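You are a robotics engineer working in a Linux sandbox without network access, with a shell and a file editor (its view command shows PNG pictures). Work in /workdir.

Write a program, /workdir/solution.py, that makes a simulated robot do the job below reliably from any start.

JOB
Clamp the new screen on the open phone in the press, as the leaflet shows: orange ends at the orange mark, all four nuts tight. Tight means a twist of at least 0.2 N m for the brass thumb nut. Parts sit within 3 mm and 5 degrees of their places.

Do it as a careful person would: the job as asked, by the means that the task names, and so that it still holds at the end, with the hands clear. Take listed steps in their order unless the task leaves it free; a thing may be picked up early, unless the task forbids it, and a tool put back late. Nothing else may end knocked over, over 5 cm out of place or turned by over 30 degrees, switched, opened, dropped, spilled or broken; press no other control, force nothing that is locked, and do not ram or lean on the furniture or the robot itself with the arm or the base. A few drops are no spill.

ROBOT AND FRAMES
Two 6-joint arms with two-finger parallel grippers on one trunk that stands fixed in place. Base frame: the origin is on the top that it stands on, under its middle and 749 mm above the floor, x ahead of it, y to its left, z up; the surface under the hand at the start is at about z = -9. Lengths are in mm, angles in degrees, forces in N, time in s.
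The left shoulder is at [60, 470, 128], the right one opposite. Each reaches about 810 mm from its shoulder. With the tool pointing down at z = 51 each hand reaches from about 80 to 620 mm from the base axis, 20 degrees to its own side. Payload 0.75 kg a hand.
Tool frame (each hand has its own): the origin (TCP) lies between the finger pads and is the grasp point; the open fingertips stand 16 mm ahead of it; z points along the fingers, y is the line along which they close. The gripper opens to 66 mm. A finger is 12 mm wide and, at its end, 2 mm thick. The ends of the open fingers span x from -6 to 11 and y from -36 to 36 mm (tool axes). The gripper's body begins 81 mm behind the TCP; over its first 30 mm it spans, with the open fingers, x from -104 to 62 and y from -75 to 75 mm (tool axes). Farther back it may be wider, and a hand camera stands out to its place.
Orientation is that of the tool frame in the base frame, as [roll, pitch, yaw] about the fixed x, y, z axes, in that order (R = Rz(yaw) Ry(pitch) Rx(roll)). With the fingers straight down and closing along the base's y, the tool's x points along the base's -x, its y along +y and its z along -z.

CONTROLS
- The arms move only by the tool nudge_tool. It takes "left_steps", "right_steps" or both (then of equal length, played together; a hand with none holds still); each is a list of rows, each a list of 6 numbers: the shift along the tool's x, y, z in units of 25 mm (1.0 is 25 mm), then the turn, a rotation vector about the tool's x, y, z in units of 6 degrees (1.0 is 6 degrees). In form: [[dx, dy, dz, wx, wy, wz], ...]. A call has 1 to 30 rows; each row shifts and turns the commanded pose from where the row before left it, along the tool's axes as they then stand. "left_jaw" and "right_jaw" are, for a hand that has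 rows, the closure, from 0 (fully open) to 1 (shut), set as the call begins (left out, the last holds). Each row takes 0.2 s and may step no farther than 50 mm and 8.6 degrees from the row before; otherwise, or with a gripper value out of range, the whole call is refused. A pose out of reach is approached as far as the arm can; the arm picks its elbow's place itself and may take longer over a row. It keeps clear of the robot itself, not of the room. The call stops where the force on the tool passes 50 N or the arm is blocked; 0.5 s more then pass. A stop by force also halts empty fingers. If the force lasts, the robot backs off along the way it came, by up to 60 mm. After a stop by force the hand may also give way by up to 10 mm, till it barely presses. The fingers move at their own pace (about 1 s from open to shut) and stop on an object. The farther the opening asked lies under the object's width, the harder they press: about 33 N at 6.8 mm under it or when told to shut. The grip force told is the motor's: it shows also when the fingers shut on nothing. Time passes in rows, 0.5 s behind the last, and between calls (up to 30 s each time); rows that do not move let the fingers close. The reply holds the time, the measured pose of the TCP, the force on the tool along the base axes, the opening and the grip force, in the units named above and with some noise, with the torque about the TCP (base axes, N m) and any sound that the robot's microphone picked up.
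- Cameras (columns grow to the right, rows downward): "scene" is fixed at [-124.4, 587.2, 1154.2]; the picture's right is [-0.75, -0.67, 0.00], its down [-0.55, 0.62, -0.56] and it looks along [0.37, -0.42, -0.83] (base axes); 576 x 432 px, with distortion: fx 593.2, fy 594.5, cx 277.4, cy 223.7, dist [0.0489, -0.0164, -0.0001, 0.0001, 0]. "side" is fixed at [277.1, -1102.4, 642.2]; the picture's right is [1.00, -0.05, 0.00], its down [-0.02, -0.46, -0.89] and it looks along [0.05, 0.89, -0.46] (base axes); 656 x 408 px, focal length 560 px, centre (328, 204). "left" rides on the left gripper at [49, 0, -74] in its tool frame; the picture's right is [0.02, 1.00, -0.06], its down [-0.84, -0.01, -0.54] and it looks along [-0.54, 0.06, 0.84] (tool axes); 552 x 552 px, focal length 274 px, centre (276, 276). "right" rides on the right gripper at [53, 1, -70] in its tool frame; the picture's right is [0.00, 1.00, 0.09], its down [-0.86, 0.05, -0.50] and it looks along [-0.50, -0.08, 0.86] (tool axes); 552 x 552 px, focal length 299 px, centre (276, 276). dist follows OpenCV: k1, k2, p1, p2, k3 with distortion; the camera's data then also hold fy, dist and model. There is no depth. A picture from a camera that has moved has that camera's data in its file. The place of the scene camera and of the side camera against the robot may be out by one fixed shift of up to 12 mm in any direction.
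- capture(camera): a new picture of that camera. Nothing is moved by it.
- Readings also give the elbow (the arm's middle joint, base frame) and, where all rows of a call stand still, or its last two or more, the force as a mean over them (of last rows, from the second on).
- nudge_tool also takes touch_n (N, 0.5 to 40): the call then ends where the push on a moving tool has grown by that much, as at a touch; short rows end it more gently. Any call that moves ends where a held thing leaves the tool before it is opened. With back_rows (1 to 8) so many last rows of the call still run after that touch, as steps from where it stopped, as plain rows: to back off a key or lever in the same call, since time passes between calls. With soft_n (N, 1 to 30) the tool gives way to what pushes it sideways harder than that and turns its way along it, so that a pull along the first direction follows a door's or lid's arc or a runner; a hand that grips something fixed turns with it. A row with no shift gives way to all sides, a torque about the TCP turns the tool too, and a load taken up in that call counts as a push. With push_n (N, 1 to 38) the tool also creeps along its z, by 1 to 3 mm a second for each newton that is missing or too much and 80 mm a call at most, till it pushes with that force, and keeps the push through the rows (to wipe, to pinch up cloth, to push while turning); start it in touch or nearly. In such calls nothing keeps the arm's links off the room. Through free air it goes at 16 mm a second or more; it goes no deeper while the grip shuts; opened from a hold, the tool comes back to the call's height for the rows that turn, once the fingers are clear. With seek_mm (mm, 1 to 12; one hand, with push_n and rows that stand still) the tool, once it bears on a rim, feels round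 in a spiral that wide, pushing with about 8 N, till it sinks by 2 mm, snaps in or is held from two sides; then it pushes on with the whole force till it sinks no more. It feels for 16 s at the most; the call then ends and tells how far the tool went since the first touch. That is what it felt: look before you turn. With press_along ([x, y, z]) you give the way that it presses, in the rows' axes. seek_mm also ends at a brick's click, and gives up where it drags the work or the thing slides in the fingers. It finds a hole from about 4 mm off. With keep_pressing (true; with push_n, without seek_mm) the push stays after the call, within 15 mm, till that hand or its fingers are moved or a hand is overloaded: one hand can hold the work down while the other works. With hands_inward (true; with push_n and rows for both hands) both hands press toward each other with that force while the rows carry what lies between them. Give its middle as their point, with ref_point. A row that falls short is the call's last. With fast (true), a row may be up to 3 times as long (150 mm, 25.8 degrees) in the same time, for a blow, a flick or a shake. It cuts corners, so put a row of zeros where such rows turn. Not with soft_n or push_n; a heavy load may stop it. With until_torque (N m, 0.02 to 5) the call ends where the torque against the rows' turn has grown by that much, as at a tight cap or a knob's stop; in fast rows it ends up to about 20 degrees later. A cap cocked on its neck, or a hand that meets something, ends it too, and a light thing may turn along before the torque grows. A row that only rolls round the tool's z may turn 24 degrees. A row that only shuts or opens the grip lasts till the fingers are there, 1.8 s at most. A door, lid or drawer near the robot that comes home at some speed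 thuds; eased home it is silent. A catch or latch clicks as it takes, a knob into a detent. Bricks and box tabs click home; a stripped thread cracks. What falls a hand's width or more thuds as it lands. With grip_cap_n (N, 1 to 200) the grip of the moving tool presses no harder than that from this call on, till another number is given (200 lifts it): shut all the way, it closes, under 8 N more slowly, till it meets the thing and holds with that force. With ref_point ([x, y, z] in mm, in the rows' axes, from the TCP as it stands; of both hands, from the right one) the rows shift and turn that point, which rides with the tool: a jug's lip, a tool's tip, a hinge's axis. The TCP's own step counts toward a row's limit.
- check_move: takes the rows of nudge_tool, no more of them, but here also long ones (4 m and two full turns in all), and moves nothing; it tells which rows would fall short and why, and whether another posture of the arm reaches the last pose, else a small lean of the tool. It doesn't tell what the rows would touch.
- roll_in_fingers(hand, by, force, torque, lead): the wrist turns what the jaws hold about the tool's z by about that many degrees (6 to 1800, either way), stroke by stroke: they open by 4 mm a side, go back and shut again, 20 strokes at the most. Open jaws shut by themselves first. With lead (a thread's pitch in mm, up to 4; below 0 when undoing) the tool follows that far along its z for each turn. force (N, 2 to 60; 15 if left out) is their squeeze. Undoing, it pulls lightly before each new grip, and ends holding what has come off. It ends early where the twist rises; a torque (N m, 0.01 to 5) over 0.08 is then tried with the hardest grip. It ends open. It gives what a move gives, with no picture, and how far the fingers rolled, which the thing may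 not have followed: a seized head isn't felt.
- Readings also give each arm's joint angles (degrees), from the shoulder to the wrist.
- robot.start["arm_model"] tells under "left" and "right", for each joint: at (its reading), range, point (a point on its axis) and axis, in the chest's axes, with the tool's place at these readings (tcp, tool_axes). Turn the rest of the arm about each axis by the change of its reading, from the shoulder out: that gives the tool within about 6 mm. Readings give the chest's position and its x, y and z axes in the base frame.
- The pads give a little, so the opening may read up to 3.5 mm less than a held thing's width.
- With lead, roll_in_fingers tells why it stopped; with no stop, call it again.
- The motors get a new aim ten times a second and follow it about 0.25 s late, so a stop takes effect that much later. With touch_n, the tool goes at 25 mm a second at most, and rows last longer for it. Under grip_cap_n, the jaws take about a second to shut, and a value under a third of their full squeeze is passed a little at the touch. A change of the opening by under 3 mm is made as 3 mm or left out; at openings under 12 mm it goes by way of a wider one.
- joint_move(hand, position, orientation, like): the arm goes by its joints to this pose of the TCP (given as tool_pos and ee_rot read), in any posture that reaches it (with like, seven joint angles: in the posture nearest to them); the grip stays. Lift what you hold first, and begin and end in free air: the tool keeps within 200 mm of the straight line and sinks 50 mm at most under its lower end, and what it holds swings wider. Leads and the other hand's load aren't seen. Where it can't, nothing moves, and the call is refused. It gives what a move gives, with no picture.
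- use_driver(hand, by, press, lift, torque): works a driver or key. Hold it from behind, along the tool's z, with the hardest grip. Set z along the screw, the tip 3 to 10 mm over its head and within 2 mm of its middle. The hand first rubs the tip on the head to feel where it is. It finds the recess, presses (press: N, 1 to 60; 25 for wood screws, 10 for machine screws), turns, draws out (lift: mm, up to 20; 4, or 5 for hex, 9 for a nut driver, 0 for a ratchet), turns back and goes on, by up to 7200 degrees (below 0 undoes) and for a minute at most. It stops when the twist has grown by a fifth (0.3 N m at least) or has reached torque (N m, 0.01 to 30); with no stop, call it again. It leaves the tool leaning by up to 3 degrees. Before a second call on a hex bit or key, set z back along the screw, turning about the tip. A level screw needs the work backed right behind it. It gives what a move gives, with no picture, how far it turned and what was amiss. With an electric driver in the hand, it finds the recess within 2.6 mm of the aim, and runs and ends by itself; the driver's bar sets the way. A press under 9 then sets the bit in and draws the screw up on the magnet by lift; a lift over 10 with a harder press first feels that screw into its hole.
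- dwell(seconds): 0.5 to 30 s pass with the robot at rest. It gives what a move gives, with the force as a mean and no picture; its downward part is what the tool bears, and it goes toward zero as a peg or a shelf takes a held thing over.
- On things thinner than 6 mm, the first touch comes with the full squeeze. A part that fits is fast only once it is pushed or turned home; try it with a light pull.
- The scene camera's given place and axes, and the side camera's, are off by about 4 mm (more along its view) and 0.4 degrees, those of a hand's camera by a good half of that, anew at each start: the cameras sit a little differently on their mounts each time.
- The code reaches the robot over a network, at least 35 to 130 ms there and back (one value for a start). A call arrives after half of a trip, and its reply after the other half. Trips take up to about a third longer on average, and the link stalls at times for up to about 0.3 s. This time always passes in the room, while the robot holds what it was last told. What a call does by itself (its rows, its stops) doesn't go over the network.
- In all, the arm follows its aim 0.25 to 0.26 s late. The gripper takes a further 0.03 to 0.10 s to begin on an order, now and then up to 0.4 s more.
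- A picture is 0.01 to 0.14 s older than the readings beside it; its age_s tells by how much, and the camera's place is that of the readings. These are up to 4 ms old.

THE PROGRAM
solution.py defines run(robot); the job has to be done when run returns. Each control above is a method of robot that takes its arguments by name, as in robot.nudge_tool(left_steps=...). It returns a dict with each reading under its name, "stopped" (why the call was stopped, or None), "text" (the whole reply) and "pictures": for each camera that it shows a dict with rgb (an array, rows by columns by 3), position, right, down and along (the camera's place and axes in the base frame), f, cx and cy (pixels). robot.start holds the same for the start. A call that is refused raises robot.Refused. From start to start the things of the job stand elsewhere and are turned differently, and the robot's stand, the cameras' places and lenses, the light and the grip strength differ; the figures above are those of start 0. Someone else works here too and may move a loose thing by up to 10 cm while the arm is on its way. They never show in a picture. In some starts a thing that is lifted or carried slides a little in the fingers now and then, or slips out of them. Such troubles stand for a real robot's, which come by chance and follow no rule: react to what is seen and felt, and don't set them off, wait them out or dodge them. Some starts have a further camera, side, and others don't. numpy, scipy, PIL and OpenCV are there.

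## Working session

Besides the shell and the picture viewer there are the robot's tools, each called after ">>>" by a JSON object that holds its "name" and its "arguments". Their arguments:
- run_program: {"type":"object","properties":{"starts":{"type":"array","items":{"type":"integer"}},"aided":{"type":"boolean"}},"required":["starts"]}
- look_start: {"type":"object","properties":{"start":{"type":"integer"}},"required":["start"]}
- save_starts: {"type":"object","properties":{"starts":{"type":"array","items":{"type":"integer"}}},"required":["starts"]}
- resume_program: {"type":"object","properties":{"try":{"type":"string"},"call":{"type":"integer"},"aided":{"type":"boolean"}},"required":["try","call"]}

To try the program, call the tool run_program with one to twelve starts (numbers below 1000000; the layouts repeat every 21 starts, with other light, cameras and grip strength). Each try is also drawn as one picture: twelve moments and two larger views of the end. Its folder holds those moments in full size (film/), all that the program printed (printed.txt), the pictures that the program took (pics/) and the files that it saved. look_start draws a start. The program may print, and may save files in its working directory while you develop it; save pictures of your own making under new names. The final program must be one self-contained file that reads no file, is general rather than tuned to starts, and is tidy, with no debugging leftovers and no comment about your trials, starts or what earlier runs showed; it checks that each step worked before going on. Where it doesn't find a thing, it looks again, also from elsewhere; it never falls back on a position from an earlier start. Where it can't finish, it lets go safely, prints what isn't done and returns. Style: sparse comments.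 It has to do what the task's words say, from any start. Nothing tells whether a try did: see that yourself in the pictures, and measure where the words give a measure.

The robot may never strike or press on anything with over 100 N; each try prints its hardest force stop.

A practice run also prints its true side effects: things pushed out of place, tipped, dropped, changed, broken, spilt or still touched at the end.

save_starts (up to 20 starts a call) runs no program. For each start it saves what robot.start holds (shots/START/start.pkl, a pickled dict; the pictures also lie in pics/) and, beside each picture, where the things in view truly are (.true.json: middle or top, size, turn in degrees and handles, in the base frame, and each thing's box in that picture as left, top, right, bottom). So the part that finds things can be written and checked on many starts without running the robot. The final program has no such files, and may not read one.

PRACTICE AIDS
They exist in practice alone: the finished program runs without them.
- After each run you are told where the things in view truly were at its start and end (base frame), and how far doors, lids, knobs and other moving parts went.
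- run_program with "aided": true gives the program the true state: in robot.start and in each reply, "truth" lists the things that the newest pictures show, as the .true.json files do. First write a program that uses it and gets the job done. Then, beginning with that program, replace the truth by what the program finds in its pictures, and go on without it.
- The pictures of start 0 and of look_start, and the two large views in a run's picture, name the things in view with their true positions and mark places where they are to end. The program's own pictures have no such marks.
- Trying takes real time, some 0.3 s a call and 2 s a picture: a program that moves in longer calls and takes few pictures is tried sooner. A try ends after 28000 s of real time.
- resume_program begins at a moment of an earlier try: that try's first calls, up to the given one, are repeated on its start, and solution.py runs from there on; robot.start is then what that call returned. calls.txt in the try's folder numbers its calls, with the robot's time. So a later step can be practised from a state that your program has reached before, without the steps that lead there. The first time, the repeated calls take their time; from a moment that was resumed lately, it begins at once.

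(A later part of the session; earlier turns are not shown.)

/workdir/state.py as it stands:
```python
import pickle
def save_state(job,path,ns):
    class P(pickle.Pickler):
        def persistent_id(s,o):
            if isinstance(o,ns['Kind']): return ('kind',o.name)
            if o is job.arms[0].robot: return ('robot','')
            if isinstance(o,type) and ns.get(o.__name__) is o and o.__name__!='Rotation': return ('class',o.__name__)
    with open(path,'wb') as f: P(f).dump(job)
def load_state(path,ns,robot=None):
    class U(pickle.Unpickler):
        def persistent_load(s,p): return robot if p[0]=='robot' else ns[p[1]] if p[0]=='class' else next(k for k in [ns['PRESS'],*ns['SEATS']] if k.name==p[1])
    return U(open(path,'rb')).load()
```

```bash
cd /workdir && cat src/g_find.py src/d_view.py
```

```text
# ---------------------------------------------------------------- finding parts

BENCH = np.array([[-110, -400], [760, 580.0]])
COLOURS = {  # hue, its spread, range of saturation, range of value
    "red": (3, 16, 0.5, 1, 0.25, 1), "orange": (22, 20, 0.4, 1, 0.35, 1), "brass": (48, 26, 0.3, 1, 0.2, 1),
    "green": (150, 32, 0.27, 1, 0.15, 1), "blue": (217, 14, 0.48, 1, 0.15, 1), "board": (138, 32, 0.14, 1, 0.15, 0.8),
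    "grey": (0, 180, 0, 0.27, 0.33, 1), "plain": (0, 180, 0, 0.22, 0.3, 1), "black": (0, 180, 0, 0.35, 0, 0.48),
    "navy": (217, 22, 0.22, 1, 0.08, 0.7)}


def paint_at(view, colour, uv):
    if colour not in view.masks:
        h, s, v = cv2.split(cv2.cvtColor((view.smooth.astype(np.float32) + 4) / 259.1, cv2.COLOR_RGB2HSV))
        hue, spread, s0, s1, v0, v1 = COLOURS[colour]
        match = (np.abs(wrap(h - hue)) <= spread) & (s >= s0) & (s <= s1) & (v >= v0) & (v <= v1)
        if colour == "brass":
            match |= (v > 0.9) & (s < 0.4)
        if colour == "plain":
            match &= norm(np.hypot(view.gx, view.gy), axis=2) < view.grain
        view.masks[colour] = (255 * match * view.free).astype(np.uint8)
    return sample(view.masks[colour], uv) / np.float32(255)


def paint_share(views, kind, T, scale):
    """How well the part's patches show their colours; T may be a stack of poses."""
    grid, shares = np.array(list(itertools.product(np.linspace(-0.5, 0.5, 7), np.linspace(-0.5, 0.5, 4), [0]))), []
    for colour, length, width, x, y in kind.paint:
        pts = apply(T.reshape(-1, 4, 4), (grid * [length, width, 0] + [x, y, kind.face]) * scale)
        match = seen = 0
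        for view in views:
            uv = view.project(pts)
            match, seen = match + paint_at(view, colour, uv).sum(1), seen + sample(view.free, uv).sum(1)
        shares.append((match + 0.6) / (seen + 1))
    return np.mean(shares, 0).reshape(T.shape[:-2])


def rate(views, kind, fit, scale):
    fit.rating = (0.6 * fit.score + 0.4 * fit.worst) * (0.15 + 0.85 * paint_share(views, kind, fit.T, scale))
    return fit


def best_of(fits, T=None):
    return max(fits, key=lambda fit: fit.rating, default=Fit(T))


def propose(view, kind, z, scale, count):
    """Likely poses of a part standing at height z, from its outline and colour as seen from above."""
    cell = 4.0 if kind is PRESS else 2.5
    eye = view.T[:3, 3]
    low, high = np.maximum(BENCH[0], eye[:2] - 480), np.minimum(BENCH[1], eye[:2] + 480)
    xs, ys = (np.arange(a, b, cell * scale) for a, b in zip(low, high))
    grid = np.stack(np.meshgrid(xs, ys, [z + kind.face * scale]), -1)[:, :, 0]
    uv = view.project(grid)
    seen = (sample(view.free, uv) > 0.9) & (norm(grid - eye, axis=2) < 540) & ((grid - eye) @ view.T[:3, 2] > 20)
    paint = paint_at(view, kind.paint[0][0], uv) * seen
    if paint.sum() < 10:
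        return []
    image = cv2.GaussianBlur(np.log(sample(view.smooth, uv).astype(np.float32) + 30), (0, 0), 0.7)
    g = cv2.Scharr(image, -1, 1, 0, scale=1 / 32) + 1j * cv2.Scharr(image, -1, 0, 1, scale=1 / 32)
    field = (g * g).sum(2) / ((np.abs(g) ** 2).sum(2) + 0.05 ** 2) * cv2.erode(seen.astype(np.uint8), None)
    field = np.dstack([field.real, field.imag]).astype(np.float32)
    half = int(norm(kind.size[:2]) / 2 / cell) + 4
    patch = np.stack(np.meshgrid(*[np.arange(-half, half + 1) * cell] * 2), -1)
    radius = kind.size[0] / 2 if kind is NUT else 4.0
    yaws = [0] if kind is NUT else np.linspace(0, 180, half, endpoint=False)
    scores = []
    for yaw in yaws:
        local = patch @ rot(Z * yaw)[:2, :2]
        q = np.abs(local) - kind.size[:2] / 2 + radius
        out = np.maximum(q, 0) + 1e-3 * (q == q.max(2, keepdims=True))
        depth = (norm(out, axis=2) + np.minimum(q.max(2), 0) - radius) / cell
        normal = (unit(out * np.sign(local)) @ [1, 1j]) * np.exp(1j * yaw * DEG)
        rim, inside, ring = (a / a.sum() for a in (np.exp(-depth ** 2), depth < -0.5, np.abs(depth - 3) < 1))
        edge = rim * normal ** 2
        edges = cv2.filter2D(field[..., 0], -1, edge.real) + cv2.filter2D(field[..., 1], -1, edge.imag)
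        filled = cv2.filter2D(paint, -1, inside)
        scores.append(filled * (edges + 0.5 * (filled - cv2.filter2D(paint, -1, ring))))
    best, turn = np.max(scores, 0), np.argmax(scores, 0)
    rows, cols = np.nonzero((best > 0.15) & (best == cv2.dilate(best, np.ones((11, 11), np.uint8))))
    order = np.argsort(-best[rows, cols])[:count]
    return [pose([xs[c], ys[r], z], yaw=yaws[turn[r, c]]) for r, c in zip(rows[order], cols[order])]


def examine(view, kind, T, scale, shift=6.0, turn=6, others=(), loose=1.0):
    """The best fit of a part lying near pose T; `loose` frees its height and tilt."""
    round_ = kind is NUT and abs(T[2, 2]) > 0.9
    sigma = [5, 5, 2 * loose, loose, loose, 0.1 if round_ else 4]
    turns = [0] if round_ else range(-turn, turn + 1, 3)
    starts = view.search(kind.shape, T, scale, shift, turns, max(1.0, shift / 15), others, 1 + int(shift / 6))
    return best_of([rate([view], kind, fit_shape([view], kind.shape, at, scale, sigma, 4, others), scale) for at in starts], T)


def share_in_view(view, kind, T, scale):
    grid = np.array(list(itertools.product(*[np.linspace(-0.5, 0.5, 5)] * 2)))
    return view.sees(apply(T, level(grid * kind.size[:2], kind.face) * scale)).mean()


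def scan(view, kind, z, scale, loose=1.0):
    """Fits of all that looks like this kind of part lying flat in a picture."""
    found = []
    for T in propose(view, kind, z, scale, len(SEATS.get(kind, [])) + 2):
        turns = (0, 90) if kind is BED else (0, 180) if kind.period == 360 else (0,)
        for way in (turned(T, turn) for turn in turns):
            if share_in_view(view, kind, way, scale) > 0.55 and (kind is PRESS or paint_share([view], kind, way, scale) > 0.45):
                found.append(examine(view, kind, way, scale, 9 if kind in (NEST, PRESS) else 3, 15 if kind is NEST else 3, (), loose))
    return [fit for fit in found if fit.rating > 0.15]


def support(views, kind, T, scale):
    """How well all the pictures that should show a part at T agree with it."""
    total, weights = 0.0, 0.25
    for view in views:
        distance, share = norm(view.T[:3, 3] - T[:3, 3]), share_in_view(view, kind, T, scale)
        if distance < 520 and share > 0.7:
            weight = share * min(1, (380 / distance) ** 2)
            total += weight * examine(view, kind, T, scale, 5, 0).rating
            weights += weight
    return total / weights


def agreement(views, kind, poses, scale, blur):
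    """A quick rating of many poses at once, against blurred edges."""
    rows = kind.shape.rows[np.linspace(0, len(kind.shape.rows) - 1, 90).astype(int)].astype(np.float32)
    pts, tangent, n1, n2, weight = np.split(rows, [3, 6, 9, 12], axis=1)
    fields, scores = [], []
    for view in views:
        g = view.gx + view.gy.astype(np.complex64) * 1j
        field = (g * g).sum(2) / ((np.abs(g) ** 2).sum(2) + view.grain ** 2) * view.free * max(1, 0.6 * blur)
        fields.append(cv2.GaussianBlur(np.dstack([field.real, field.imag, view.free]).astype(np.float32), (0, 0), blur))
    for batch in np.array_split(poses, len(poses) // 2000 + 1):
        found = seen = 1e-6
        for view, field in zip(views, fields):
            M = (inv(view.T) @ batch).astype(np.float32)
            q, t = apply(M, pts * scale), tangent @ M[:, :3, :3].swapaxes(1, 2)
            dx, dy = (t[..., k] * q[..., 2] - q[..., k] * t[..., 2] for k in (0, 1))
            eye = -unit(M[:, None, :3, 3] @ M[:, :3, :3])[:, 0]
            facing = weight[:, 0] * (np.maximum(eye @ n1.T, eye @ n2.T) > 0.1)
            cos, sin, free = cv2.split(sample(field, view.pixels(q)))
            found += (facing * ((cos * (dy * dy - dx * dx) - 2 * sin * dx * dy) / (dx * dx + dy * dy + 1e-6)).clip(0, 1)).sum(1)
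            seen += (facing * (0.4 + 0.6 * free)).sum(1)
        scores.append(found / (seen + 5) * paint_share(views, kind, batch, scale) ** 2)
    return np.concatenate(scores)


def hunt(views, kind, guess, scale, table, others=(), known=()):
    """Find a part near a guess, however it may have come to lie; `known` are the places of its twins."""
    random, n = np.random.default_rng(), 30000
    middle, corners = pose(Z * kind.size[2] * scale / 2), kind.corners(scale)

    def spins(sigma):
        return Rotation.from_rotvec(random.normal(size=(len(sigma), 3)) * sigma, degrees=True).as_matrix()

    def fresh(pts):
        return np.all([norm(pts[..., :2] - guess[:2, 3], axis=-1) < 170] + [norm(pts - p, axis=-1) > 18 for p in known], 0)

    def judge(poses, blur):
        return agreement(views, kind, poses @ inv(middle), scale, blur) * fresh(poses[:, :3, 3])

    spread, tilted = np.exp(random.uniform(1.8, 4, (n, 1))), random.random((n, 1)) < 0.6
    poses = np.tile(np.eye(4), (n, 1, 1))
    upright = spins(tilted * [18, 18, 0]) @ spins(spread * Z * (1 + 9 * (random.random((n, 1)) < 0.4))) @ rot(Z * yaw_of(guess))
    poses[:, :3, :3] = upright @ random.choice([np.eye(3)] + [facing_up(face) for face in kind.faces], n)
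    lifts = np.where(tilted[:, 0], random.uniform(0, 1, n) ** 2 * 60, random.choice([0, 0, RIBS, DECK, 44, 53], n))
    poses[:, 2, 3] = table + lifts * scale - apply(poses @ inv(middle), corners)[..., 2].min(1)
    poses[:, :2, 3] = (guess @ middle)[:2, 3] + random.normal(size=(n, 2)) * spread
    rays = [(view.T[:3, 3], apply(T, Z * kind.face * scale)) for view in views for T in propose(view, kind, table, scale, 6)
            if fresh(kind.middle(T, scale))]
    if rays:
        eye, mark = random.choice(rays, n // 2).swapaxes(0, 1)
        share = (poses[::2, 2, 3] - eye[:, 2]) / (mark - eye)[:, 2]
        poses[::2, :2, 3] = (eye + share[:, None] * (mark - eye))[:, :2] + random.normal(size=(n // 2, 2)) * 6
    scores = judge(poses, 8)
    for keep, size in zip(np.geomspace(500, 40, 12).astype(int), np.geomspace(7, 1.2, 12)):
        poses = np.repeat(poses[np.argsort(-scores)[:keep]], 24, 0)
        step = size * random.uniform(0.3, 1, (len(poses), 1)) * (np.arange(len(poses)) % 24 > 0)[:, None]
        poses[:, :3, 3] += random.normal(size=(len(poses), 3)) * step
        poses[:, :3, :3] = poses[:, :3, :3] @ spins(step * 90 / np.sqrt(kind.size @ kind.size - kind.size ** 2))
        scores = judge(poses, size + 1).reshape(-1, 24)
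        poses, scores = poses[24 * np.arange(keep) + scores.argmax(1)], scores.max(1)
    starts = []
    for T in poses[np.argsort(-scores)] @ inv(middle):
        if all(np.abs(apply(T, corners) - apply(other, corners)).max() > 6 for other in starts):
            starts.append(T)
    flat = [fit.T for view in views for fit in scan(view, kind, table + kind.lift * scale / 2, scale, 3) if fresh(kind.middle(fit.T, scale))]
    fits = [fit_shape(views, kind.shape, T, scale, [5] * 6, 4, others) for T in starts[:16] + flat + [guess]]
    return best_of([rate(views, kind, fit, scale) for fit in fits], guess)


def find_carton(views, table):
    """The room taken by the glue carton, which stands on any face behind the parts; None if it is not seen."""
    grid = [pose([x, y, table], yaw=yaw) for x in range(380, 741, 15) for y in range(270, 571, 15) for yaw in range(0, 180, 12)]
    steps, found = [pose([x, y, 0], yaw=yaw) for x, y, yaw in itertools.product((-5, 0, 5), repeat=3)], []
    for size in CARTON_SIZES:
        near = np.take(grid, np.argsort(-agreement(views, carton(size), np.array(grid), 1, 6))[:60], 0)
        poses = (near[:, None] @ steps).reshape(-1, 4, 4)
        scores = agreement(views, carton(size), poses, 1, 3)
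        found.append((scores.max(), carton(np.add(size, [32, 32, 20])), poses[scores.argmax()]))
    score, kind, T = max(found, key=lambda item: item[0])
    dbg('carton', round(score, 2), kind.size, T[:2, 3], round(yaw_of(T)))
    return (kind, T) if score > 0.14 else None


def resting(kind, T, like=None, ground=None):
    """A measured pose, levelled if it nearly is, or if it is known to lie on the ground.

    Of the turns that look the same, the one nearest to `like` is taken.
    """
    if kind.period == 180 and T[2, 2] < -0.3:
        T = T @ pose(Z * kind.size[2], rot(X * 180))
    if like is not None:
        turn = yaw_of(inv(T) @ like)
        T = T @ pose(yaw=turn if kind is NUT else kind.period * round(turn / kind.period))
    if kind is NUT and abs(T[2, 2]) < 0.6:
        T = T @ pose(yaw=np.degrees(np.arctan2(T[2, 1], T[2, 0])))
    up = max((T[:3, :3] @ face for face in kind.faces), key=lambda v: v[2])
    if ground is not None or up[2] > np.cos((6 if kind.holds else 2) * DEG):
        T = pose(T[:3, 3], facing_up(up) @ T[:3, :3])
    return T if ground is None else raised(T, ground - apply(T, kind.corners(1))[:, 2].min())


def footprint_gap(kind, T, scale, pts):
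    """Level distance of points from a part's outline; below zero they are inside."""
    q = np.abs(apply(inv(pose(T[:3, 3], yaw=yaw_of(T))), pts)[..., :2]) - kind.size[:2] * scale / 2
    return norm(np.maximum(q, 0), axis=-1) + np.minimum(q.max(-1), 0)


# ---------------------------------------------------------------- fitting shapes to pictures

def sample(image, uv):
    uv = np.ascontiguousarray(uv, np.float32)
    return cv2.remap(image, uv, None, cv2.INTER_LINEAR, borderMode=cv2.BORDER_CONSTANT)


class Fit:
    """A pose, the share of its edges that were found, that share on its worst side, and how many were in view."""

    def __init__(self, T, score=0.0, worst=0.0, count=0, info=None):
        self.T, self.score, self.worst, self.count, self.rating = T, score, worst, count, 0.0
        self.info = np.zeros((6, 6)) if info is None else info


class View:
    """One picture. T is the camera's pose; `free` masks out what the hand covers."""

    def __init__(self, picture):
        self.rgb = np.ascontiguousarray(picture["rgb"], np.uint8)
        self.f = np.array([picture["f"], picture.get("fy", picture["f"])], float)
        self.c = np.array([picture["cx"], picture["cy"]], float) - 0.5
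        self.k = np.array(picture.get("dist", [0, 0]), float)[:2]
        u, _, vt = np.linalg.svd(np.array([picture[k] for k in ("right", "down", "along")]).T)
        self.T = pose(picture["position"], u @ vt)
        self.free = np.zeros(self.rgb.shape[:2], np.float32)
        self.free[3:-3, 3:-3] = 1
        self.masks = {}
        self.smooth = cv2.GaussianBlur(self.rgb, (0, 0), 0.8)
        soft = cv2.GaussianBlur(np.log(self.rgb.astype(np.float32) + 30), (0, 0), 0.8)
        self.gx, self.gy = (cv2.Scharr(soft, -1, k, 1 - k, scale=500).astype(np.int16) for k in (1, 0))
        self.grain = max(288.0, 3.5 * float(np.median(norm(self.gx[::4, ::4], axis=2))))

    def pixels(self, cam_pts):
        xy = cam_pts[..., :2] / np.maximum(cam_pts[..., 2:], 1.0)
        r2 = np.minimum((xy * xy).sum(-1, keepdims=True), 1.5)
        return xy * (1 + self.k[0] * r2 + self.k[1] * r2 * r2) * self.f + self.c

    def project(self, pts):
        return self.pixels(apply(inv(self.T), pts))

    def sees(self, pts):
        return sample(self.free, self.project(pts)[None])[0] > 0.9

    def cover(self, shape, T):
        for solid in shape.solids:
            hull = cv2.convexHull(self.project(apply(T, solid)).clip(-9000, 9000).astype(np.int32))
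            cv2.fillConvexPoly(self.free, hull, 0)
            cv2.polylines(self.free, [hull], True, 0, 7)

    def strength(self, uv, normal):
        """Edge strength across the normal, and its worth between 0 and 1."""
        gx, gy = (sample(g, uv).astype(np.float32) for g in (self.gx, self.gy))
        nx, ny = normal[..., :1], normal[..., 1:]
        across = ((gx * nx + gy * ny) ** 2).sum(-1)
        along = ((gx * ny - gy * nx) ** 2).sum(-1)
        return np.sqrt(across), across / (across + 4 * along + self.grain ** 2) * sample(self.free, uv)

    def edges(self, shape, T, scale, others=()):
        """Visible edge points (part frame, scaled), their pixels, normals and weights."""
        eye = apply(inv(T), self.T[:3, 3]) / scale
        pts, tangent, weight = shape.samples(eye)
        keep = (weight > 0) & self.sees(apply(T, pts * scale))
        keep[keep] = ~shape.hides(eye, pts[keep])
        for other, at in others:
            local = apply(inv(at) @ T, pts[keep] * scale) / scale
            keep[keep] = ~other.hides(apply(inv(at), self.T[:3, 3]) / scale, local)
        pts, tangent, weight = pts[keep] * scale, tangent[keep], weight[keep]
        M = inv(self.T) @ T
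        uv = self.pixels(apply(M, pts))
        along = unit(self.pixels(apply(M, pts + 0.1 * tangent)) - uv)
        return pts, uv, along[:, ::-1] * [1, -1], weight

    def peaks(self, uv, normal, reach):
        steps = np.arange(-reach - 1, reach + 1.1, 1.0)
        size, worth = self.strength(uv[:, None] + normal[:, None] * steps[:, None], normal[:, None])
        a, b, c = size[:, :-2], size[:, 1:-1], size[:, 2:]
        top = (b >= a) & (b > c)
        offset = steps[1:-1] + np.where(top, 0.5 * (a - c) / np.minimum(a - 2 * b + c, -1e-9), 0)
        rival = cv2.dilate(b, np.ones((1, 9), np.uint8)) + 1e-9
        return offset, worth[:, 1:-1] * top * np.sqrt(b / rival)

    def search(self, shape, T, scale, shift, turns=(0,), step=1.5, others=(), count=3):
        """Slide the shape level and turn it; the poses whose edges match best."""
        grid = np.arange(-shift, shift + 0.01, step)
        grid = level(np.stack(np.meshgrid(grid, grid), -1).reshape(-1, 2), 0)
        found = []
        for turn in turns:
            at = turned(T, turn)
            pts, _, normal, weight = self.edges(shape, at, scale, others)
            if len(pts) < 8:
                continue
            some = np.linspace(0, len(pts) - 1, min(len(pts), 120)).astype(int)
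            uv = self.project(apply(at, pts[some]) + grid[:, None])
            worth = self.strength(uv, normal[None, some].astype(np.float32))[1]
            score = worth @ weight[some] / weight[some].sum()
            found += [(score[i], pose(grid[i]) @ at) for i in np.argsort(-score)[:4 * count]]
        best = []
        for _, at in sorted(found, key=lambda item: -item[0]):
            if all(norm(untwist(inv(other) @ at) * [1, 1, 1, 0, 0, 0.3]) > 2 * step for other in best):
                best.append(at)
            if len(best) == count:
                break
        return best


def fit_shape(views, shape, T, scale, sigma, blur=4.0, others=(), prior=None, pivot=None):
    """Pull the shape onto the pictures' edges.

    sigma is how far the pose may be from `prior`, along and about the axes of `pivot`.
    """
    prior = T if prior is None else prior
    pivot = pose(prior[:3, 3]) if pivot is None else pivot
    into, stiff = inv(pivot) @ prior, np.diag(np.array(sigma, float) ** -2)
    d, finest = untwist(inv(pivot) @ T @ inv(into)), 0.9 if len(views) == 1 else 1.3
    while True:
        seen = [(view, *view.edges(shape, pivot @ twist(d) @ into, scale, others)) for view in views]
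        seen = [(*item, *item[0].peaks(*item[2:4], np.ceil(2.5 * blur))) for item in seen if len(item[1]) >= 8]
        if not seen:
            return Fit(T)
        for _ in range(4):
            D, info, pull, sides = twist(d), np.zeros((6, 6)), np.zeros(6), np.zeros((2, 4))
            for view, pts, uv, normal, weight, offset, worth in seen:
                cam, lever = inv(view.T) @ pivot, apply(into, pts) @ D[:3, :3].T
                q = apply(cam, lever + D[:3, 3])
                gap = offset - ((view.pixels(q) - uv) * normal).sum(1)[:, None]
                like = worth * np.exp(-0.5 * (gap / blur) ** 2)
                total = like.sum(1) + 1e-9
                g = normal * view.f / q[:, 2:]
                g = np.c_[g, -(g * q[:, :2]).sum(1) / q[:, 2]] @ cam[:3, :3]
                J = np.c_[g, np.cross(lever, g) * DEG]
                w = weight * total / (total + 0.25) / (2.0 * blur) ** 2
                info += J.T @ (J * w[:, None])
                pull += J.T @ (w * (like * gap).sum(1) / total)
                side = shape.side_of(pts)
                sides += [np.bincount(side, weight * like.max(1), 4), np.bincount(side, weight, 4)]
            d += np.linalg.solve(info + stiff, pull - stiff @ d)
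        if blur <= finest:
            score = sides[0].sum() / sides[1].sum()
            return Fit(pivot @ twist(d) @ into, score, ((sides[0] + 2 * score) / (sides[1] + 2)).min(), sides[1].sum(), info)
        blur = max(finest, blur * 0.6)
```

```bash
cd /workdir && cat src/h_plan.py src/e_arm.py
```

```text
# ---------------------------------------------------------------- choosing grips

STYLES = sorted((abs(pitch) + 0.7 * abs(slide) + abs(lean), pitch, slide, lean) for pitch, slide, lean in itertools.product(
    (0, 8, -8, 15, -15, 22, -22, 30, -30), (0, 18, -18, 36, -36), (0, 9, -9, 18, -18)))
LEAFLET_X, LEAFLET_Y, LEAFLET_SLOPE = 470.0, (-300.0, 255.0), 0.7
HOVER = STUD_TOP + 14


class Part:
    def __init__(self, kind, T):
        self.kind, self.T = kind, T
        self.seat = None  # which seat it is in
        self.failed = []  # grips that went wrong
        self.wound, self.tight = 0.0, False

    @property
    def done(self):
        return self.tight if self.kind is NUT else self.seat is not None


class Way:
    """An arm, its grip (the tool's pose in the part's frame) and the pose to bring the part to.

    With a lean, the fingers come in aslant and the part takes on that slant as they close.
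    """

    def __init__(self, cost=np.inf, arm=None, grip=None, width=0.0, goal=None, key=None, lean=np.eye(4)):
        self.cost, self.arm, self.grip, self.width, self.goal, self.key, self.lean = cost, arm, grip, width, goal, key, lean


@functools.lru_cache(None)
def hand_points(opening):
    """Points on the fingers and under the gripper's body, in the tool frame."""
    up, across, out = np.array(list(itertools.product(np.linspace(0, 1, 16), np.linspace(0, 1, 6), (0, 0.5, 1)))).T
    pts = np.vstack([np.c_[-5 - 15 * up + across * (16 + 32 * up), opening / 2 + out * (2 + 21 * up), 15.5 - 75 * up],
                     *itertools.product(range(-30, 31, 15), np.linspace(0, 42 + opening / 2, 6), [-75]),
                     *itertools.product(range(-105, 76, 15), (0, 15, 30), [-78]),
                     *itertools.product((40, 55, 70), (0, 20), [-62])])
    return np.vstack([pts, pts * [1, -1, 1]])


def opening_for(width):
    return min(OPEN, width + 14)


def lowest_tip(T, opening=0.0):
    return apply(T, list(itertools.product((-2, 9), (-opening / 2, opening / 2), [14.8])))[:, 2].min()


class Planner:
    def __init__(self, world, things, keep_off):
        self.world, self.things, self.keep_off, self.scale = world, things, keep_off, world.scale
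        self.known = {}

    def grip(self, part, yaw, width, pitch, slide, lean):
        """The grip and its lean, both in the part's frame."""
        heading = rot(Z * yaw) @ X
        tips = part.kind.tips * self.scale + heading * slide
        if abs(part.T[2, 3] - self.world.table - part.kind.lift * self.scale) > 3.5 and tilt_of(part.T) < 4:
            tips[2] = max(tips[2], -0.5)
        T = tool_down(0 * Z, yaw, pitch) @ inv(PADS)
        grip = pose(tips - Z * lowest_tip(T)) @ T
        leaning = pose(tips, rot(heading * lean)) @ pose(-tips)
        return raised(grip, max(0, self.world.table - 1.5 - lowest_tip(part.T @ leaning @ grip, width + 8))), leaning

    def stance(self, arm, T, rise, opening, part):
        """The cost of having the tool at T and rising from there."""
        key = (arm, part, T.round(1).tobytes(), opening)
            margin = min(arm.margin(T), arm.margin(raised(T, rise)))
            self.known[key] = np.inf if margin < 0.4 else (
                max(0, 12 - margin) + self.stretch(arm, T) + self.crowding(arm, T, opening, part))

    @staticmethod
    def stretch(arm, T):
        """A nearly straight arm holds its height poorly."""
        return 0.05 * max(0, 50 - arm.joints(T)[2]) ** 2

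    def leaflet_depth(self, pts):
        """How far points reach into the room where the leaflet may stand."""
        x, y, height = (pts - Z * self.world.table).T
        return max(0, np.min([0.4 * (x - LEAFLET_SLOPE * height - LEAFLET_X), y - LEAFLET_Y[0], LEAFLET_Y[1] - y], 0).max())

    def crowding(self, arm, T, opening, part):
        body, pts = apply(T, -140 * Z)[:2], apply(T, hand_points(opening))
        out = body - arm.chain.shoulder[:2]
        gap = min([pts[:, 2].min() - self.world.table + 7]
                  + [thing.kind.shape.distance(apply(inv(thing.T), pts) / self.scale) for thing in self.things
                     if thing is not part and norm((thing.T - T)[:2, 3]) < 250])
        return (3 * max(0, 178 + 30 * abs(unit(out) @ T[:2, 1]) - norm(out)) + 0.5 * max(0, 160 - norm(body))
                + max(0, 25 - arm.joints(T)[4]) * 3 + max(0, self.leaflet_depth(pts) - self.leaflet_depth(T[None, :3, 3] + 20 * X))
                + 4 * np.clip(4 - gap, 0, 10) + 12 * max(0, -2 - gap))

    def landing(self, arm, part, goal, grip, width):
        T = goal @ grip
        if part.kind is NUT and goal[2, 3] > self.world.table + 30:
            if T[2, 2] > -0.995 or arm.sign * arm.joints(T)[5] > 20:
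                return np.inf
            T = arm.within_reach(T, 9)
            slant = 180 - tilt_of(T)
            outward = unit((goal - self.things[0].T)[:2, 3])
            return 4 * slant + 3 + 3 * outward @ T[:2, 0] + self.stretch(arm, T) + self.stance(arm, T, 0, width + 10, part)
        rise = max(40, self.world.table + HOVER * self.scale - goal[2, 3])
        return self.stance(arm, T, rise, min(OPEN, width + 7), part)

    @staticmethod
    def distrust(part, key):
        return sum(15 * (key == other) + 5 * (key[:2] == other[:2]) for other in part.failed)

    def best_way(self, part, goal, limit=np.inf):
        best, kind = Way(limit), part.kind
        for (cost, *style), arm, (yaw, width) in itertools.product(STYLES, self.world.arms, kind.grips.items()):
            key, width, (_, slide, lean) = (arm, yaw, *style), width * self.scale, style
            cost += self.distrust(part, key)
            if cost >= best.cost or abs(slide) > max(0, kind.size.max() / 2 - 20) or (lean and kind is not NEST):
                continue
            grip, leaning = self.grip(part, yaw, width, *style)
            cost += self.stance(arm, part.T @ leaning @ grip, 50, opening_for(width), part)
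            for turn in range(0, 360, kind.period):
                if cost < best.cost:
                    total = cost + self.landing(arm, part, goal @ pose(yaw=turn), grip, width)
                    if total < best.cost:
                        best = Way(total, arm, grip, width, goal @ pose(yaw=turn), key, leaning)
        return best

    def free_spots(self, part):
        """Places on the table with room round them, the roomiest first."""
        grid = level(list(itertools.product(range(160, 411, 15), range(-200, 401, 15))), self.world.table)
        gaps = [footprint_gap(thing.kind, thing.T, self.scale, grid) for thing in self.things if thing is not part]
        gaps += [norm(grid[:, :2] - p[:2], axis=1) - 100 for p in self.keep_off]
        gaps += [norm(grid[:, :2] - arm.chain.shoulder[:2], axis=1) - 170 for arm in self.world.arms]
        room, spots = np.min(gaps, 0) - norm(part.kind.size[:2]) / 2, []
        for i in np.argsort(-room):
            if (room[i] > 12 or not spots) and all(norm(grid[i] - spot) > 50 for spot in spots):
                spots.append(grid[i])
        return spots

    def best_stopover(self, part, goal):
        """The way to a free spot from which the part can be taken on to its goal."""
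        best, start, failed = Way(), part.T, part.failed
        for rank, (spot, yaw) in enumerate(itertools.product(self.free_spots(part), range(0, part.kind.period, 90))):
            part.T, part.failed = pose(spot, yaw=yaw), []
            onward = self.best_way(part, goal, min(60, best.cost - 5 - 0.5 * rank))
            part.T, part.failed = start, failed
            if onward.arm:
                first = self.best_way(part, pose(spot, yaw=yaw), best.cost - 5 - onward.cost)
                if first.arm:
                    best, first.cost = first, first.cost + onward.cost
        return best

    def best_tumble(self, part):
        """The way to give a fallen part a quarter turn toward standing upright."""
        best, kind, spots = Way(), part.kind, self.free_spots(part)[:8]
        up = max(kind.faces, key=lambda face: face @ part.T[2, :3])
        last_turn = any(abs(np.cross(axis, up)[2]) > 0.9 for axis, _ in kind.holds)
        pitches, topple = ([(0, 0)], 36) if kind is BAR else ([(-38, 45), (45, -38), (0, 0)], 0)
        for (k, (axis, point)), way_round, arm, (first, second) in itertools.product(
                enumerate(kind.holds), (1, -1), self.world.arms, pitches):
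            across, key = axis * way_round, (arm, k, way_round, first)
            ahead = np.cross(across, up)
            if abs(across @ up) > 0.1 or (last_turn and second and np.sign(second) * ahead[2] < 0.5):
                continue
            frame = pose(np.multiply(point, self.scale), np.c_[ahead, across, up])
            width = norm(kind.size * axis) * self.scale
            grip = frame @ tool_down(0 * Z, 0, first) @ inv(PADS)
            grip = pose(up * max(0, self.world.table + 1.5 - lowest_tip(part.T @ grip))) @ grip
            cost = 70 * (first == 0) + self.distrust(part, key) + self.stance(arm, part.T @ grip, 50, opening_for(width), part)
            for (rank, spot), yaw in itertools.product(enumerate(spots), range(0, 360, 45)):
                if cost + rank < best.cost:
                    goal = pose(spot, rot(Z * yaw) @ rot(Y * (first - second) + X * topple)) @ inv(frame)
                    goal = raised(goal, spot[2] - apply(goal, kind.corners(self.scale))[:, 2].min())
                    total = cost + rank + self.stance(arm, goal @ grip, 50, width + 8, part)
                    if total < best.cost:
                        best = Way(total, arm, grip, width, goal, key)
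        return best


# ---------------------------------------------------------------- one arm

OPEN = 66.0
FRONT = 430.0  # the hand roams freely only this side of the leaflet
# degrees by which each joint trails its aim: sag under weight, friction, friction under weight
SLACK = np.array([[0, 1.13, 0.61, 0.65, 0.55, 0], [0.27, 0.14, 0.25, 0.07, 0.07, 0.26], [0, 0.56, 0.22, 0, 0.1, 0]])
SLACK_SPREAD = np.array([[0, 0.1, 0.08, 0.2, 0.15, 0], [0.05] * 6, [0, 0.06, 0.06, 0, 0.06, 0]])


class Trouble(Exception):
    pass


class Arm:
    """Moves the true tool pose, making up for joint offsets, sag and friction."""

    def __init__(self, robot, side):
        self.robot, self.side = robot, side
        self.sign = 1 if side == "right" else -1
        shoulder = np.add(robot.start["arm_model"][side]["point"][1], np.round(robot.start["chest position"]))
        self.chain = Chain(shoulder, self.sign)
        self.errors = np.zeros(18)  # joint offsets, flex under weight, camera mount, shoulder
        self.slack, self.slack_cov = SLACK.ravel(), np.diag(SLACK_SPREAD.ravel()) ** 2
        self.read(robot.start)
        self.aim = None
        self.sigma = np.repeat([1.0, 2.5, 0.4, 2.5, 0.25, 4.0], 3)
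        self.find_mount(View(robot.start["pictures"][side]))

    def read(self, reply):
        self.reply = reply
        self.width = reply[self.side + "_gripper_width"]
        q = np.delete(np.array(reply[self.side + "_joint angles"], float), 2)
        R = Rotation.from_euler("xyz", reply[self.side + "_ee_rot"], degrees=True).as_matrix()
        T = self.chain.forward(q)
        gap = np.r_[reply[self.side + "_tool_pos"] - T[:3, 3], rotvec(R @ T[:3, :3].T)]
        J = self.jacobian(q)
        self.q = q + np.linalg.solve(J.T @ J + np.eye(6), J.T @ gap)

    def jacobian(self, q, point=None):
        T, points, axes = self.chain.frames(q)
        return np.c_[np.cross(axes, (T[:3, 3] if point is None else point) - points) * DEG, axes].T

    def loads(self, q):
        """How much the arm's weight pulls on each joint, as a share of the usual."""
        T, points, axes = self.chain.frames(q)
        mass = [0.4 * points[2] + 0.6 * points[3]] * 2 + [points[3]] + [T[:3, 3]] * 3
        return (np.cross(mass - points, -Z) * axes).sum(1) / [1, 350, 300, 200, 200, 1]

    def error_map(self, q):
        return np.c_[np.eye(6), self.loads(q)[:, None] * np.eye(3)[[0, 0, 1, 2, 2, 2]]]

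    def tool(self, q=None):
        q = self.q if q is None else q
        return pose(self.errors[15:]) @ self.chain.forward(q + self.error_map(q) @ self.errors[:9])

    def camera(self, q=None):
        return self.tool(q) @ self.mount @ twist(self.errors[9:15])

    def joints(self, T):
        q = self.chain.inverse(pose(-self.errors[15:]) @ T)
        return q - self.error_map(q - self.errors[:6]) @ self.errors[:9]

    def margin(self, T):
        """Degrees left to the nearest joint limit; below zero the pose is out of reach."""
        q = self.joints(T)
        return min((q - LOW).min(), (HIGH - q).min())

    def lag_map(self, q, way):
        load = self.loads(q)
        return np.hstack([np.diag(load), -np.diag(way), -np.diag(way * np.abs(load))])

    def aim_for(self, q, way=np.zeros(6)):
        return np.clip(q - self.lag_map(q, way) @ self.slack, LOW - 1.5, HIGH + 1.5)

    def call(self, name, **args):
        try:
            self.read(getattr(self.robot, name)(**args))
            problem = self.reply["stopped"] or ("short" in self.reply["text"] and "out of reach")
        except self.robot.Refused as refusal:
            problem = refusal
        if problem:
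            self.aim = None
            raise Trouble(f"the {self.side} arm stopped ({problem})")

    def jump(self, aim):
        """Joint move to an aim; unlike rows, it gathers no error."""
        T = self.chain.forward(aim)
        self.aim = aim
        self.call("joint_move", hand=self.side, position=T[:3, 3].tolist(), like=np.insert(aim, 2, 0).tolist(),
                  orientation=Rotation.from_matrix(T[:3, :3]).as_euler("xyz", degrees=True).tolist())

    def anchor(self):
        if self.aim is None:
            self.jump(self.aim_for(self.q))

    def send(self, aims, **extra):
        """Play a list of joint aims as rows."""
        self.anchor()
        rows, T = [], self.chain.forward(self.aim)
        for aim in aims:
            step = untwist(inv(T) @ self.chain.forward(aim))
            pieces = int(max(norm(step[:3]) / 45, norm(step[3:]) / 8)) + 1
            for k in range(1, pieces + 1):
                after = self.chain.forward(self.aim + (aim - self.aim) * k / pieces)
                rows.append((untwist(inv(T) @ after) / [25, 25, 25, 6, 6, 6]).tolist())
                T = after
            self.aim = aim
        for first in range(0, len(rows), 30):
            self.call("nudge_tool", **{self.side + "_steps": rows[first:first + 30]}, **extra)

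    def follow(self, path, exact=True, rest=1, dither=0.0):
        """Lead the joints along a path, each aimed ahead by the width of its friction.

        Only a move that ends in free air may be exact. The motors ignore tiny changes of aim, hence the dither.
        """
        start, last, way, aims = self.q, self.q, np.zeros(6), []
        needed = np.abs(np.array(path) - start).max(0) > [0.02, 0.02, 0.03, 0.04, 0.04, 0.1]
        for q in path:
            way, last = np.where(np.abs(q - last) > 0.004, np.sign(q - last), way) * needed, q
            aims = (aims or [self.aim_for(start, 0.8 * way)]) + [self.aim_for(q, way)]
        if not exact:
            return self.send(aims + aims[-1:] * rest)
        if len(path) > 1:
            self.send(aims[:-1])
        self.jump(aims[-1] + dither * np.eye(6)[1])
        if norm((self.tool() - self.tool(last))[:3, 3]) > (10 if norm(self.reply[self.side + "_wrist_force"]) > 10 else 22):
            self.aim = None
            raise Trouble(f"something is in the {self.side} arm's way")
        self.learn(way, (way != 0) & (np.abs(self.q - start) > 0.07) & (self.aim > LOW + 0.5) & (self.aim < HIGH - 0.5))

    def learn(self, way, moved):
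        H, spread = self.lag_map(self.q, way)[moved], np.linalg.pinv(self.jacobian(self.q))[moved] * np.repeat([0.5, 0.15], 3)
        miss = (self.q - self.aim)[moved] - H @ self.slack
        S = H @ self.slack_cov @ H.T + spread @ spread.T + np.eye(len(H)) * 0.04 ** 2
        gain = self.slack_cov @ H.T @ np.linalg.inv(S * max(1, miss @ np.linalg.inv(S) @ miss / 12))
        self.slack = self.slack + gain @ miss
        self.slack_cov = self.slack_cov - gain @ H @ self.slack_cov + np.diag(0.03 * SLACK_SPREAD.ravel()) ** 2

    def within_reach(self, T, most=24):
        """The pose, with the fingers leaning away from the shoulder if that is needed to get there."""
        tips = apply(T, 14 * Z)
        across = np.cross(unit((tips - self.chain.shoulder) * [1, 1, 0]), Z)
        for lean in range(most + 1):
            leaning = pose(tips, rot(across * lean)) @ pose(-tips) @ T
            if self.joints(leaning)[2] > LOW[2] + 0.5:
                break
        return leaning

    def nearby(self, T, q):
        """Joint angles for T that keep the wrist's roll close to that in q."""
        new = self.joints(T)
        new[5] = np.clip(q[5] + wrap(new[5] - q[5]), LOW[5], HIGH[5])
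        return new

    def line(self, start, end, step, detour=None):
        """Joint angles that take the tool along a straight line, or the detour of it."""
        a, b = self.tool(start), self.tool(end)
        n = int(max(norm((b - a)[:3, 3]), 3 * np.abs(end - start).max()) / step) + 1
        path = []
        for share in np.arange(1, n) / n:
            q = start + share * (end - start)
            between, R = a + share * (b - a), self.tool(q)[:3, :3]
            R = rot(np.cross(R[:, 2], unit(between[:3, 2])) / DEG) @ R
            p = detour(between[:3, 3]) if detour else between[:3, 3]
            path.append(np.r_[self.joints(pose(p, R))[:5], q[5]])
        return path + [end]

    def glide(self, T, step=12.0, **options):
        self.follow(self.line(self.q, self.nearby(T, self.q), step), **options)

    def clear(self, p, floor):
        """The nearest point that is above floor(point) and clear of the robot and the leaflet."""
        p = np.array([min(p[0], FRONT), p[1], p[2]])
        for centre, radius in ((self.chain.shoulder, 225), (0 * Z, 190)):
            out = (p - centre) * [1, 1, 0]
            p += unit(out) * max(0, radius - norm(out))
        return np.r_[p[:2], max(p[2], floor(p))]

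    def travel(self, T, floor, step=25.0):
        """Go anywhere: straight out into the clear, across, and straight in."""
        def detour(p):
            return self.clear(p, floor)

        if self.margin(T) < -1:
            raise Trouble(f"the {self.side} arm does not reach that far")
        ends = self.q, self.joints(T)
        gates = [self.nearby(self.within_reach(pose(detour(self.tool(q)[:3, 3]), self.tool(q)[:3, :3])), q) for q in ends]
        self.follow(self.line(ends[0], gates[0], step) + self.line(*gates, step, detour) + self.line(gates[1], ends[1], step))

    def settle(self, T, tolerance=0.35, tries=10, height=0.3):
        """Correct the pose in small steps; the waist, or the rest, stays put once it is right."""
        target, out = self.nearby(T, self.q), unit((T[:3, 3] - self.chain.shoulder) * [1, 1, 0])
        for k in range(tries):
            miss, q = self.jacobian(self.q) @ (target - self.q) / (tolerance + 0.03 * k), target.copy()
            across, along = abs(miss[:3] @ np.cross(Z, out)), np.hypot(miss[:3] @ out, height * miss[2])
            if max(across, along, 0.6 * norm(miss[3:])) < 1:
                break
            if norm(miss[3:5]) < 1.5:
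                good = np.array([across, along, along, across, along, 1]) < 1
                q[good] = self.q[good]
            self.follow([q], dither=0.07 * (-1) ** k)

    def jaws(self, width, squeeze=200, rows=4):
        """Move the fingers, with the joints eased so that the hand stays where it is."""
        closure = float(np.clip(1 - width / OPEN, 0, 1))
        self.send([self.aim_for(self.q)] * rows, grip_cap_n=squeeze, **{self.side + "_jaw": closure})

    def roll(self, angle, step=24.0):
        """Turn about the fingers' axis alone; clockwise from above is positive."""
        n = int(abs(angle) / step) + 1
        self.anchor()
        self.call("nudge_tool", **{self.side + "_steps": [[0, 0, 0, 0, 0, float(angle / n / 6)]] * n})
        self.aim = self.aim + np.eye(6)[5] * self.sign * angle

    def rolled(self):
        return self.sign * self.q[5]

    def look(self, reply=None):
        view = View((reply or self.robot.capture(camera=self.side))["pictures"][self.side])
        view.arm, view.q, view.T = self, self.q, self.camera()
        view.cover(finger_shape(self.width), self.tool())
        return view

    def find_mount(self, view):
        """Where the camera sits on the hand, from the open fingers in its picture."""
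        self.mount = view.T = inv(self.chain.forward(self.q)) @ view.T
        fingers = finger_shape(self.width)
        sight = pose(R=self.mount[:3, :3])
        starts = [sight @ pose(p) @ inv(sight) for p in itertools.product((-3, 0, 3), repeat=3)]
        best = max((fit_shape([view], fingers, T, 1, [2.5, 2.5, 2.5, 0.2, 0.2, 0.2], 4, prior=np.eye(4)) for T in starts),
                   key=lambda fit: fit.score)
        if best.score > 0.6:
            self.mount = inv(best.T) @ self.mount
            self.sigma[9:12] = 0.5
```

```bash
cd /workdir && cat hooks.py chaos.py h1.py s2.py ed.py
```

```text
# ======== development hooks
import pickle, time, traceback
np.set_printoptions(precision=2, suppress=True, linewidth=200)
OUT=open('out.txt','w');CALLS=[]
def dbg(*a): print(f'[{len(CALLS)}]',*a,file=OUT,flush=True)
class Spy:
    def __init__(s,r): s._r=r;s.start=r.start;s.Refused=r.Refused;s.truth=r.start.get('truth');s.t=0;s.seen=[]
    def __getattr__(s,name):
        f=getattr(s._r,name)
        def g(**kw):
            try: o=f(**kw)
            except s._r.Refused as e:
                CALLS.append((name,kw,str(e)));dbg('REFUSED',name,e);raise
            CALLS.append((name,kw,{k:({c:{a:b for a,b in p.items() if a!='rgb'} for c,p in v.items()} if k=='pictures' else v) for k,v in o.items()}))
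            s.truth=o.get('truth',s.truth);s.t=o.get('time_s',s.t)
            if name=='capture': s.seen=s.seen[-60:]+list(o.get('truth',[]))
            extra=[l for l in o['text'].split('\n') if not l.startswith(('left_','right_','chest','time_s','taken','every row','stops so far')) and 'joints allow' not in l]
            if extra or o['stopped']: dbg('  reply',name,extra or o['stopped'])
            return o
        return g
_run=run
def run(robot):
    global SPY
    SPY=Spy(robot);t=time.process_time()
    try: _run(SPY)
    except Exception: dbg(traceback.format_exc());print('CRASH')
    dbg('cpu',round(time.process_time()-t),'t',SPY.t)
    pickle.dump((robot.start,CALLS),open('calls.pkl','wb'));pickle.dump(MOVES,open('moves.pkl','wb'));pickle.dump(HUNTS,open('hunts.pkl','wb'))
TN={PRESS:'press base',NEST:'blue end nest',BED:'red bed block',PHONE:'open phone body',SCREEN:'new screen',PAD:'green rubber pad',PLATE:'pressure plate',BAR:'black cross bar',NUT:'brass thumb nut'}
tp=lambda t:pose([*t['centre'][:2],t['foot_top_z'][0]],yaw=t['yaw'])
def true_miss(kind,near):
    tr=SPY.truth or [];b=[t for t in tr if t['name']=='press base'];c=[t for t in tr if t['name']==TN[kind]]
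    if not b or not c: return ''
    s=JOB.scale;G=min((tp(b[0])@pose(S[:3,3]*s,S[:3,:3]) for S in SEATS[kind]),key=lambda G:norm((G-near)[:3,3]));t=min(c,key=lambda t:norm(tp(t)[:3,3]-G[:3,3]));d=untwist(inv(G)@tp(t))
    return f"TRUE {(near[:3,:3].T@(tp(t)-G)[:3,3]).round(1)} yaw {d[5]:.0f} tilt {t.get('tilt')} base {b[0]['centre'][:2]} {b[0]['yaw']}"
HUNTS=[]
def keep_hunt(job,views,part,fit):
    c=[t for t in SPY.seen if t['name']==TN[part.kind]];m=part.kind.middle(fit.T,job.scale)
    c=[t for t in c if all(norm(t['centre']-p.kind.middle(p.T,job.scale))>12 for p in job.of_kind(part.kind))]
    HUNTS.append(dict(kind=part.kind.name,guess=part.T,T=fit.T,rating=fit.rating,scale=job.scale,table=job.world.table,base=job.base,parts=[(p.kind.name,p.T,p.seat) for p in job.parts],truth=c[-1:],all=SPY.seen[-40:],call=len(CALLS),
        views=[dict(png=cv2.imencode('.png',v.rgb)[1],cam=v.T,f=v.f,free=np.packbits(v.free>.5)) for v in views]))
    return f"{m.round()} yaw {yaw_of(fit.T):.0f} tilt {tilt_of(fit.T):.0f} from {part.T[:3,3].round()} TRUE {[(t['centre'],t['yaw'],t.get('tilt')) for t in c[-1:]]}"
_init=Bench.__init__
def init(s,r):
    global JOB
    JOB=s;_init(s,r)
Bench.__init__=init
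MOVES=[];_follow=Arm.follow
def follow(s,path,**kw):
    m=dict(side=s.side,start=s.q,aim0=s.aim,target=path[-1],prev=path[-2] if len(path)>1 else s.q,n=len(path),slack=s.slack.copy(),kw=kw,loads=s.loads(path[-1]))
    _follow(s,path,**kw);m.update(aim=s.aim,q=s.q,call=len(CALLS),err=(s.tool()-s.tool(path[-1]))[:3,3]);MOVES.append(m)
Arm.follow=follow
exec(open('/workdir/state.py').read())
import os,resource
_step=Job.step
def step(s,kind):
    save_state(s,f'state{len(CALLS)}.pkl',globals());dbg('rss',resource.getrusage(0).ru_maxrss//1024);return _step(s,kind)
Job.step=step
def resumed(robot,path):
    global JOB
    JOB=load_state('/workdir/'+path,globals(),robot);return JOB
_send=Arm.send;RNG=np.random.default_rng();DROPS={BAR:2,NUT:4}
def send(s,aims,**extra):
    if JOB.load and not extra and len(aims)>3 and DROPS.get(JOB.load.kind) and s.tool()[2,3]>JOB.world.table+60 and norm((s.tool(aims[-1])-s.tool(aims[0]))[:2,3])>25 and RNG.random()<0.6:
        DROPS[JOB.load.kind]-=1;k=min(len(aims)-1,RNG.integers(2,len(aims)+4));_send(s,aims[:k]);_send(s,(aims+aims[-1:]*3)[k:k+2],**{s.side+'_jaw':max(0,1-(s.width+14)/66)});s.jaws(0,20,6)
        raise Trouble('CHAOS drop '+JOB.load.kind.name)
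    return _send(s,aims,**extra)
Arm.send=send
from dev import *
TN={PRESS:'press base',NEST:'blue end nest',BED:'red bed block',PHONE:'open phone body',SCREEN:'new screen',PAD:'green rubber pad',PLATE:'pressure plate',BAR:'black cross bar',NUT:'brass thumb nut'}
ims=[]
for D,i,kind in (('017_start18',1,PHONE),('017_start6',1,SCREEN),('017_start14',0,PLATE),('017_start8',1,PAD),('017_start4',0,PLATE),('017_start4',0,NEST),('017_start4',0,NUT),('017_start4',0,BAR)):
    s=pickle.load(open(f'runs/{D}/stock.pkl','rb'))[i];sc=s['scale']
    t=[t for a in s['views'] for t in a['truth'] if t['name']==TN[kind]][-1];T=tpose(t)
    vs=sorted([mkview(a) for a in s['views']],key=lambda v:-share_in_view(v,kind,T,sc)+norm(v.T[:3,3]-T[:3,3])/400)[:3]
    t0=time.time();f=hunt(vs,kind,pose([20,-15,0])@turned(T,12),sc,s['table'])
    print(D,kind.name,round(time.time()-t0,1),np.array([f.rating,f.score,f.worst]),apply(f.T,Z*kind.size[2]*sc/2),round(yaw_of(f.T)),round(tilt_of(f.T)),'true',t['centre'],t['yaw'],t['tilt'])
    ims.append(overlay(vs[0],[(kind.shape,f.T,sc)],2,(vs[0].project(T[:3,3]),100)))
cv2.imwrite('v/a.png',np.vstack([np.hstack(ims[:4]),np.hstack(ims[4:])]))
# compact event list: s2.py 027
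import sys,glob,re,numpy as np
for D in sorted(sum([glob.glob(f'runs/{a}*') for a in sys.argv[1:]],[])):
    ev=[]
    for l in open(D+'/out.txt'):
        c=l[1:l.find(']')]
        if 'CHAOS' in l: ev.append(f"\n  {c}:drop-{l.split()[-1]}")
        elif 'TROUBLE' in l: ev.append(f"\n  {c}:slip" if 'left the tool' in l else f"{c}:!{l.split('TROUBLE')[1].strip()[4:46]}!")
        elif 'HUNT' in l:
            b=re.findall(r'\[([^\[\]]*)\]',l);r=float(b[1].split()[0]);m=np.array(b[2].split(),float);t=re.search(r'tilt (\d+)',l)[1];tr=re.search(r'TRUE \[\(\[(.*?)\], \S+, (\d+)',l)
            e=f"e{np.linalg.norm(m-np.array(tr[1].split(','),float)):.0f} t{t}/{tr[2]}" if tr else f't{t}'
            ev.append(f"({l.split()[2][:3]} {r:.2f} z{m[2]:.0f} {e})".replace('0.','.'))
        elif '=== MOVE' in l and ' None ' in l: ev.append('via')
        elif 'Traceback' in l: ev.append('CRASH')
    print(D[5:],*ev)
def sub(f,a,b,n=1):
    f='/workdir/'+(f if '.' in f else [x for x in __import__('glob').glob('src/*.py') if f in x][0]);s=open(f).read();assert a in s and (n==0 or s.count(a)==n),(f,s.count(a),a);open(f,'w').write(s.replace(a,b))
def between(f,a,b,new):
    f='/workdir/'+(f if '.' in f else [x for x in __import__('glob').glob('src/*.py') if f in x][0]);s=open(f).read();i=s.index(a);j=s.index(b,i);open(f,'w').write(s[:i]+new+s[j:])
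```

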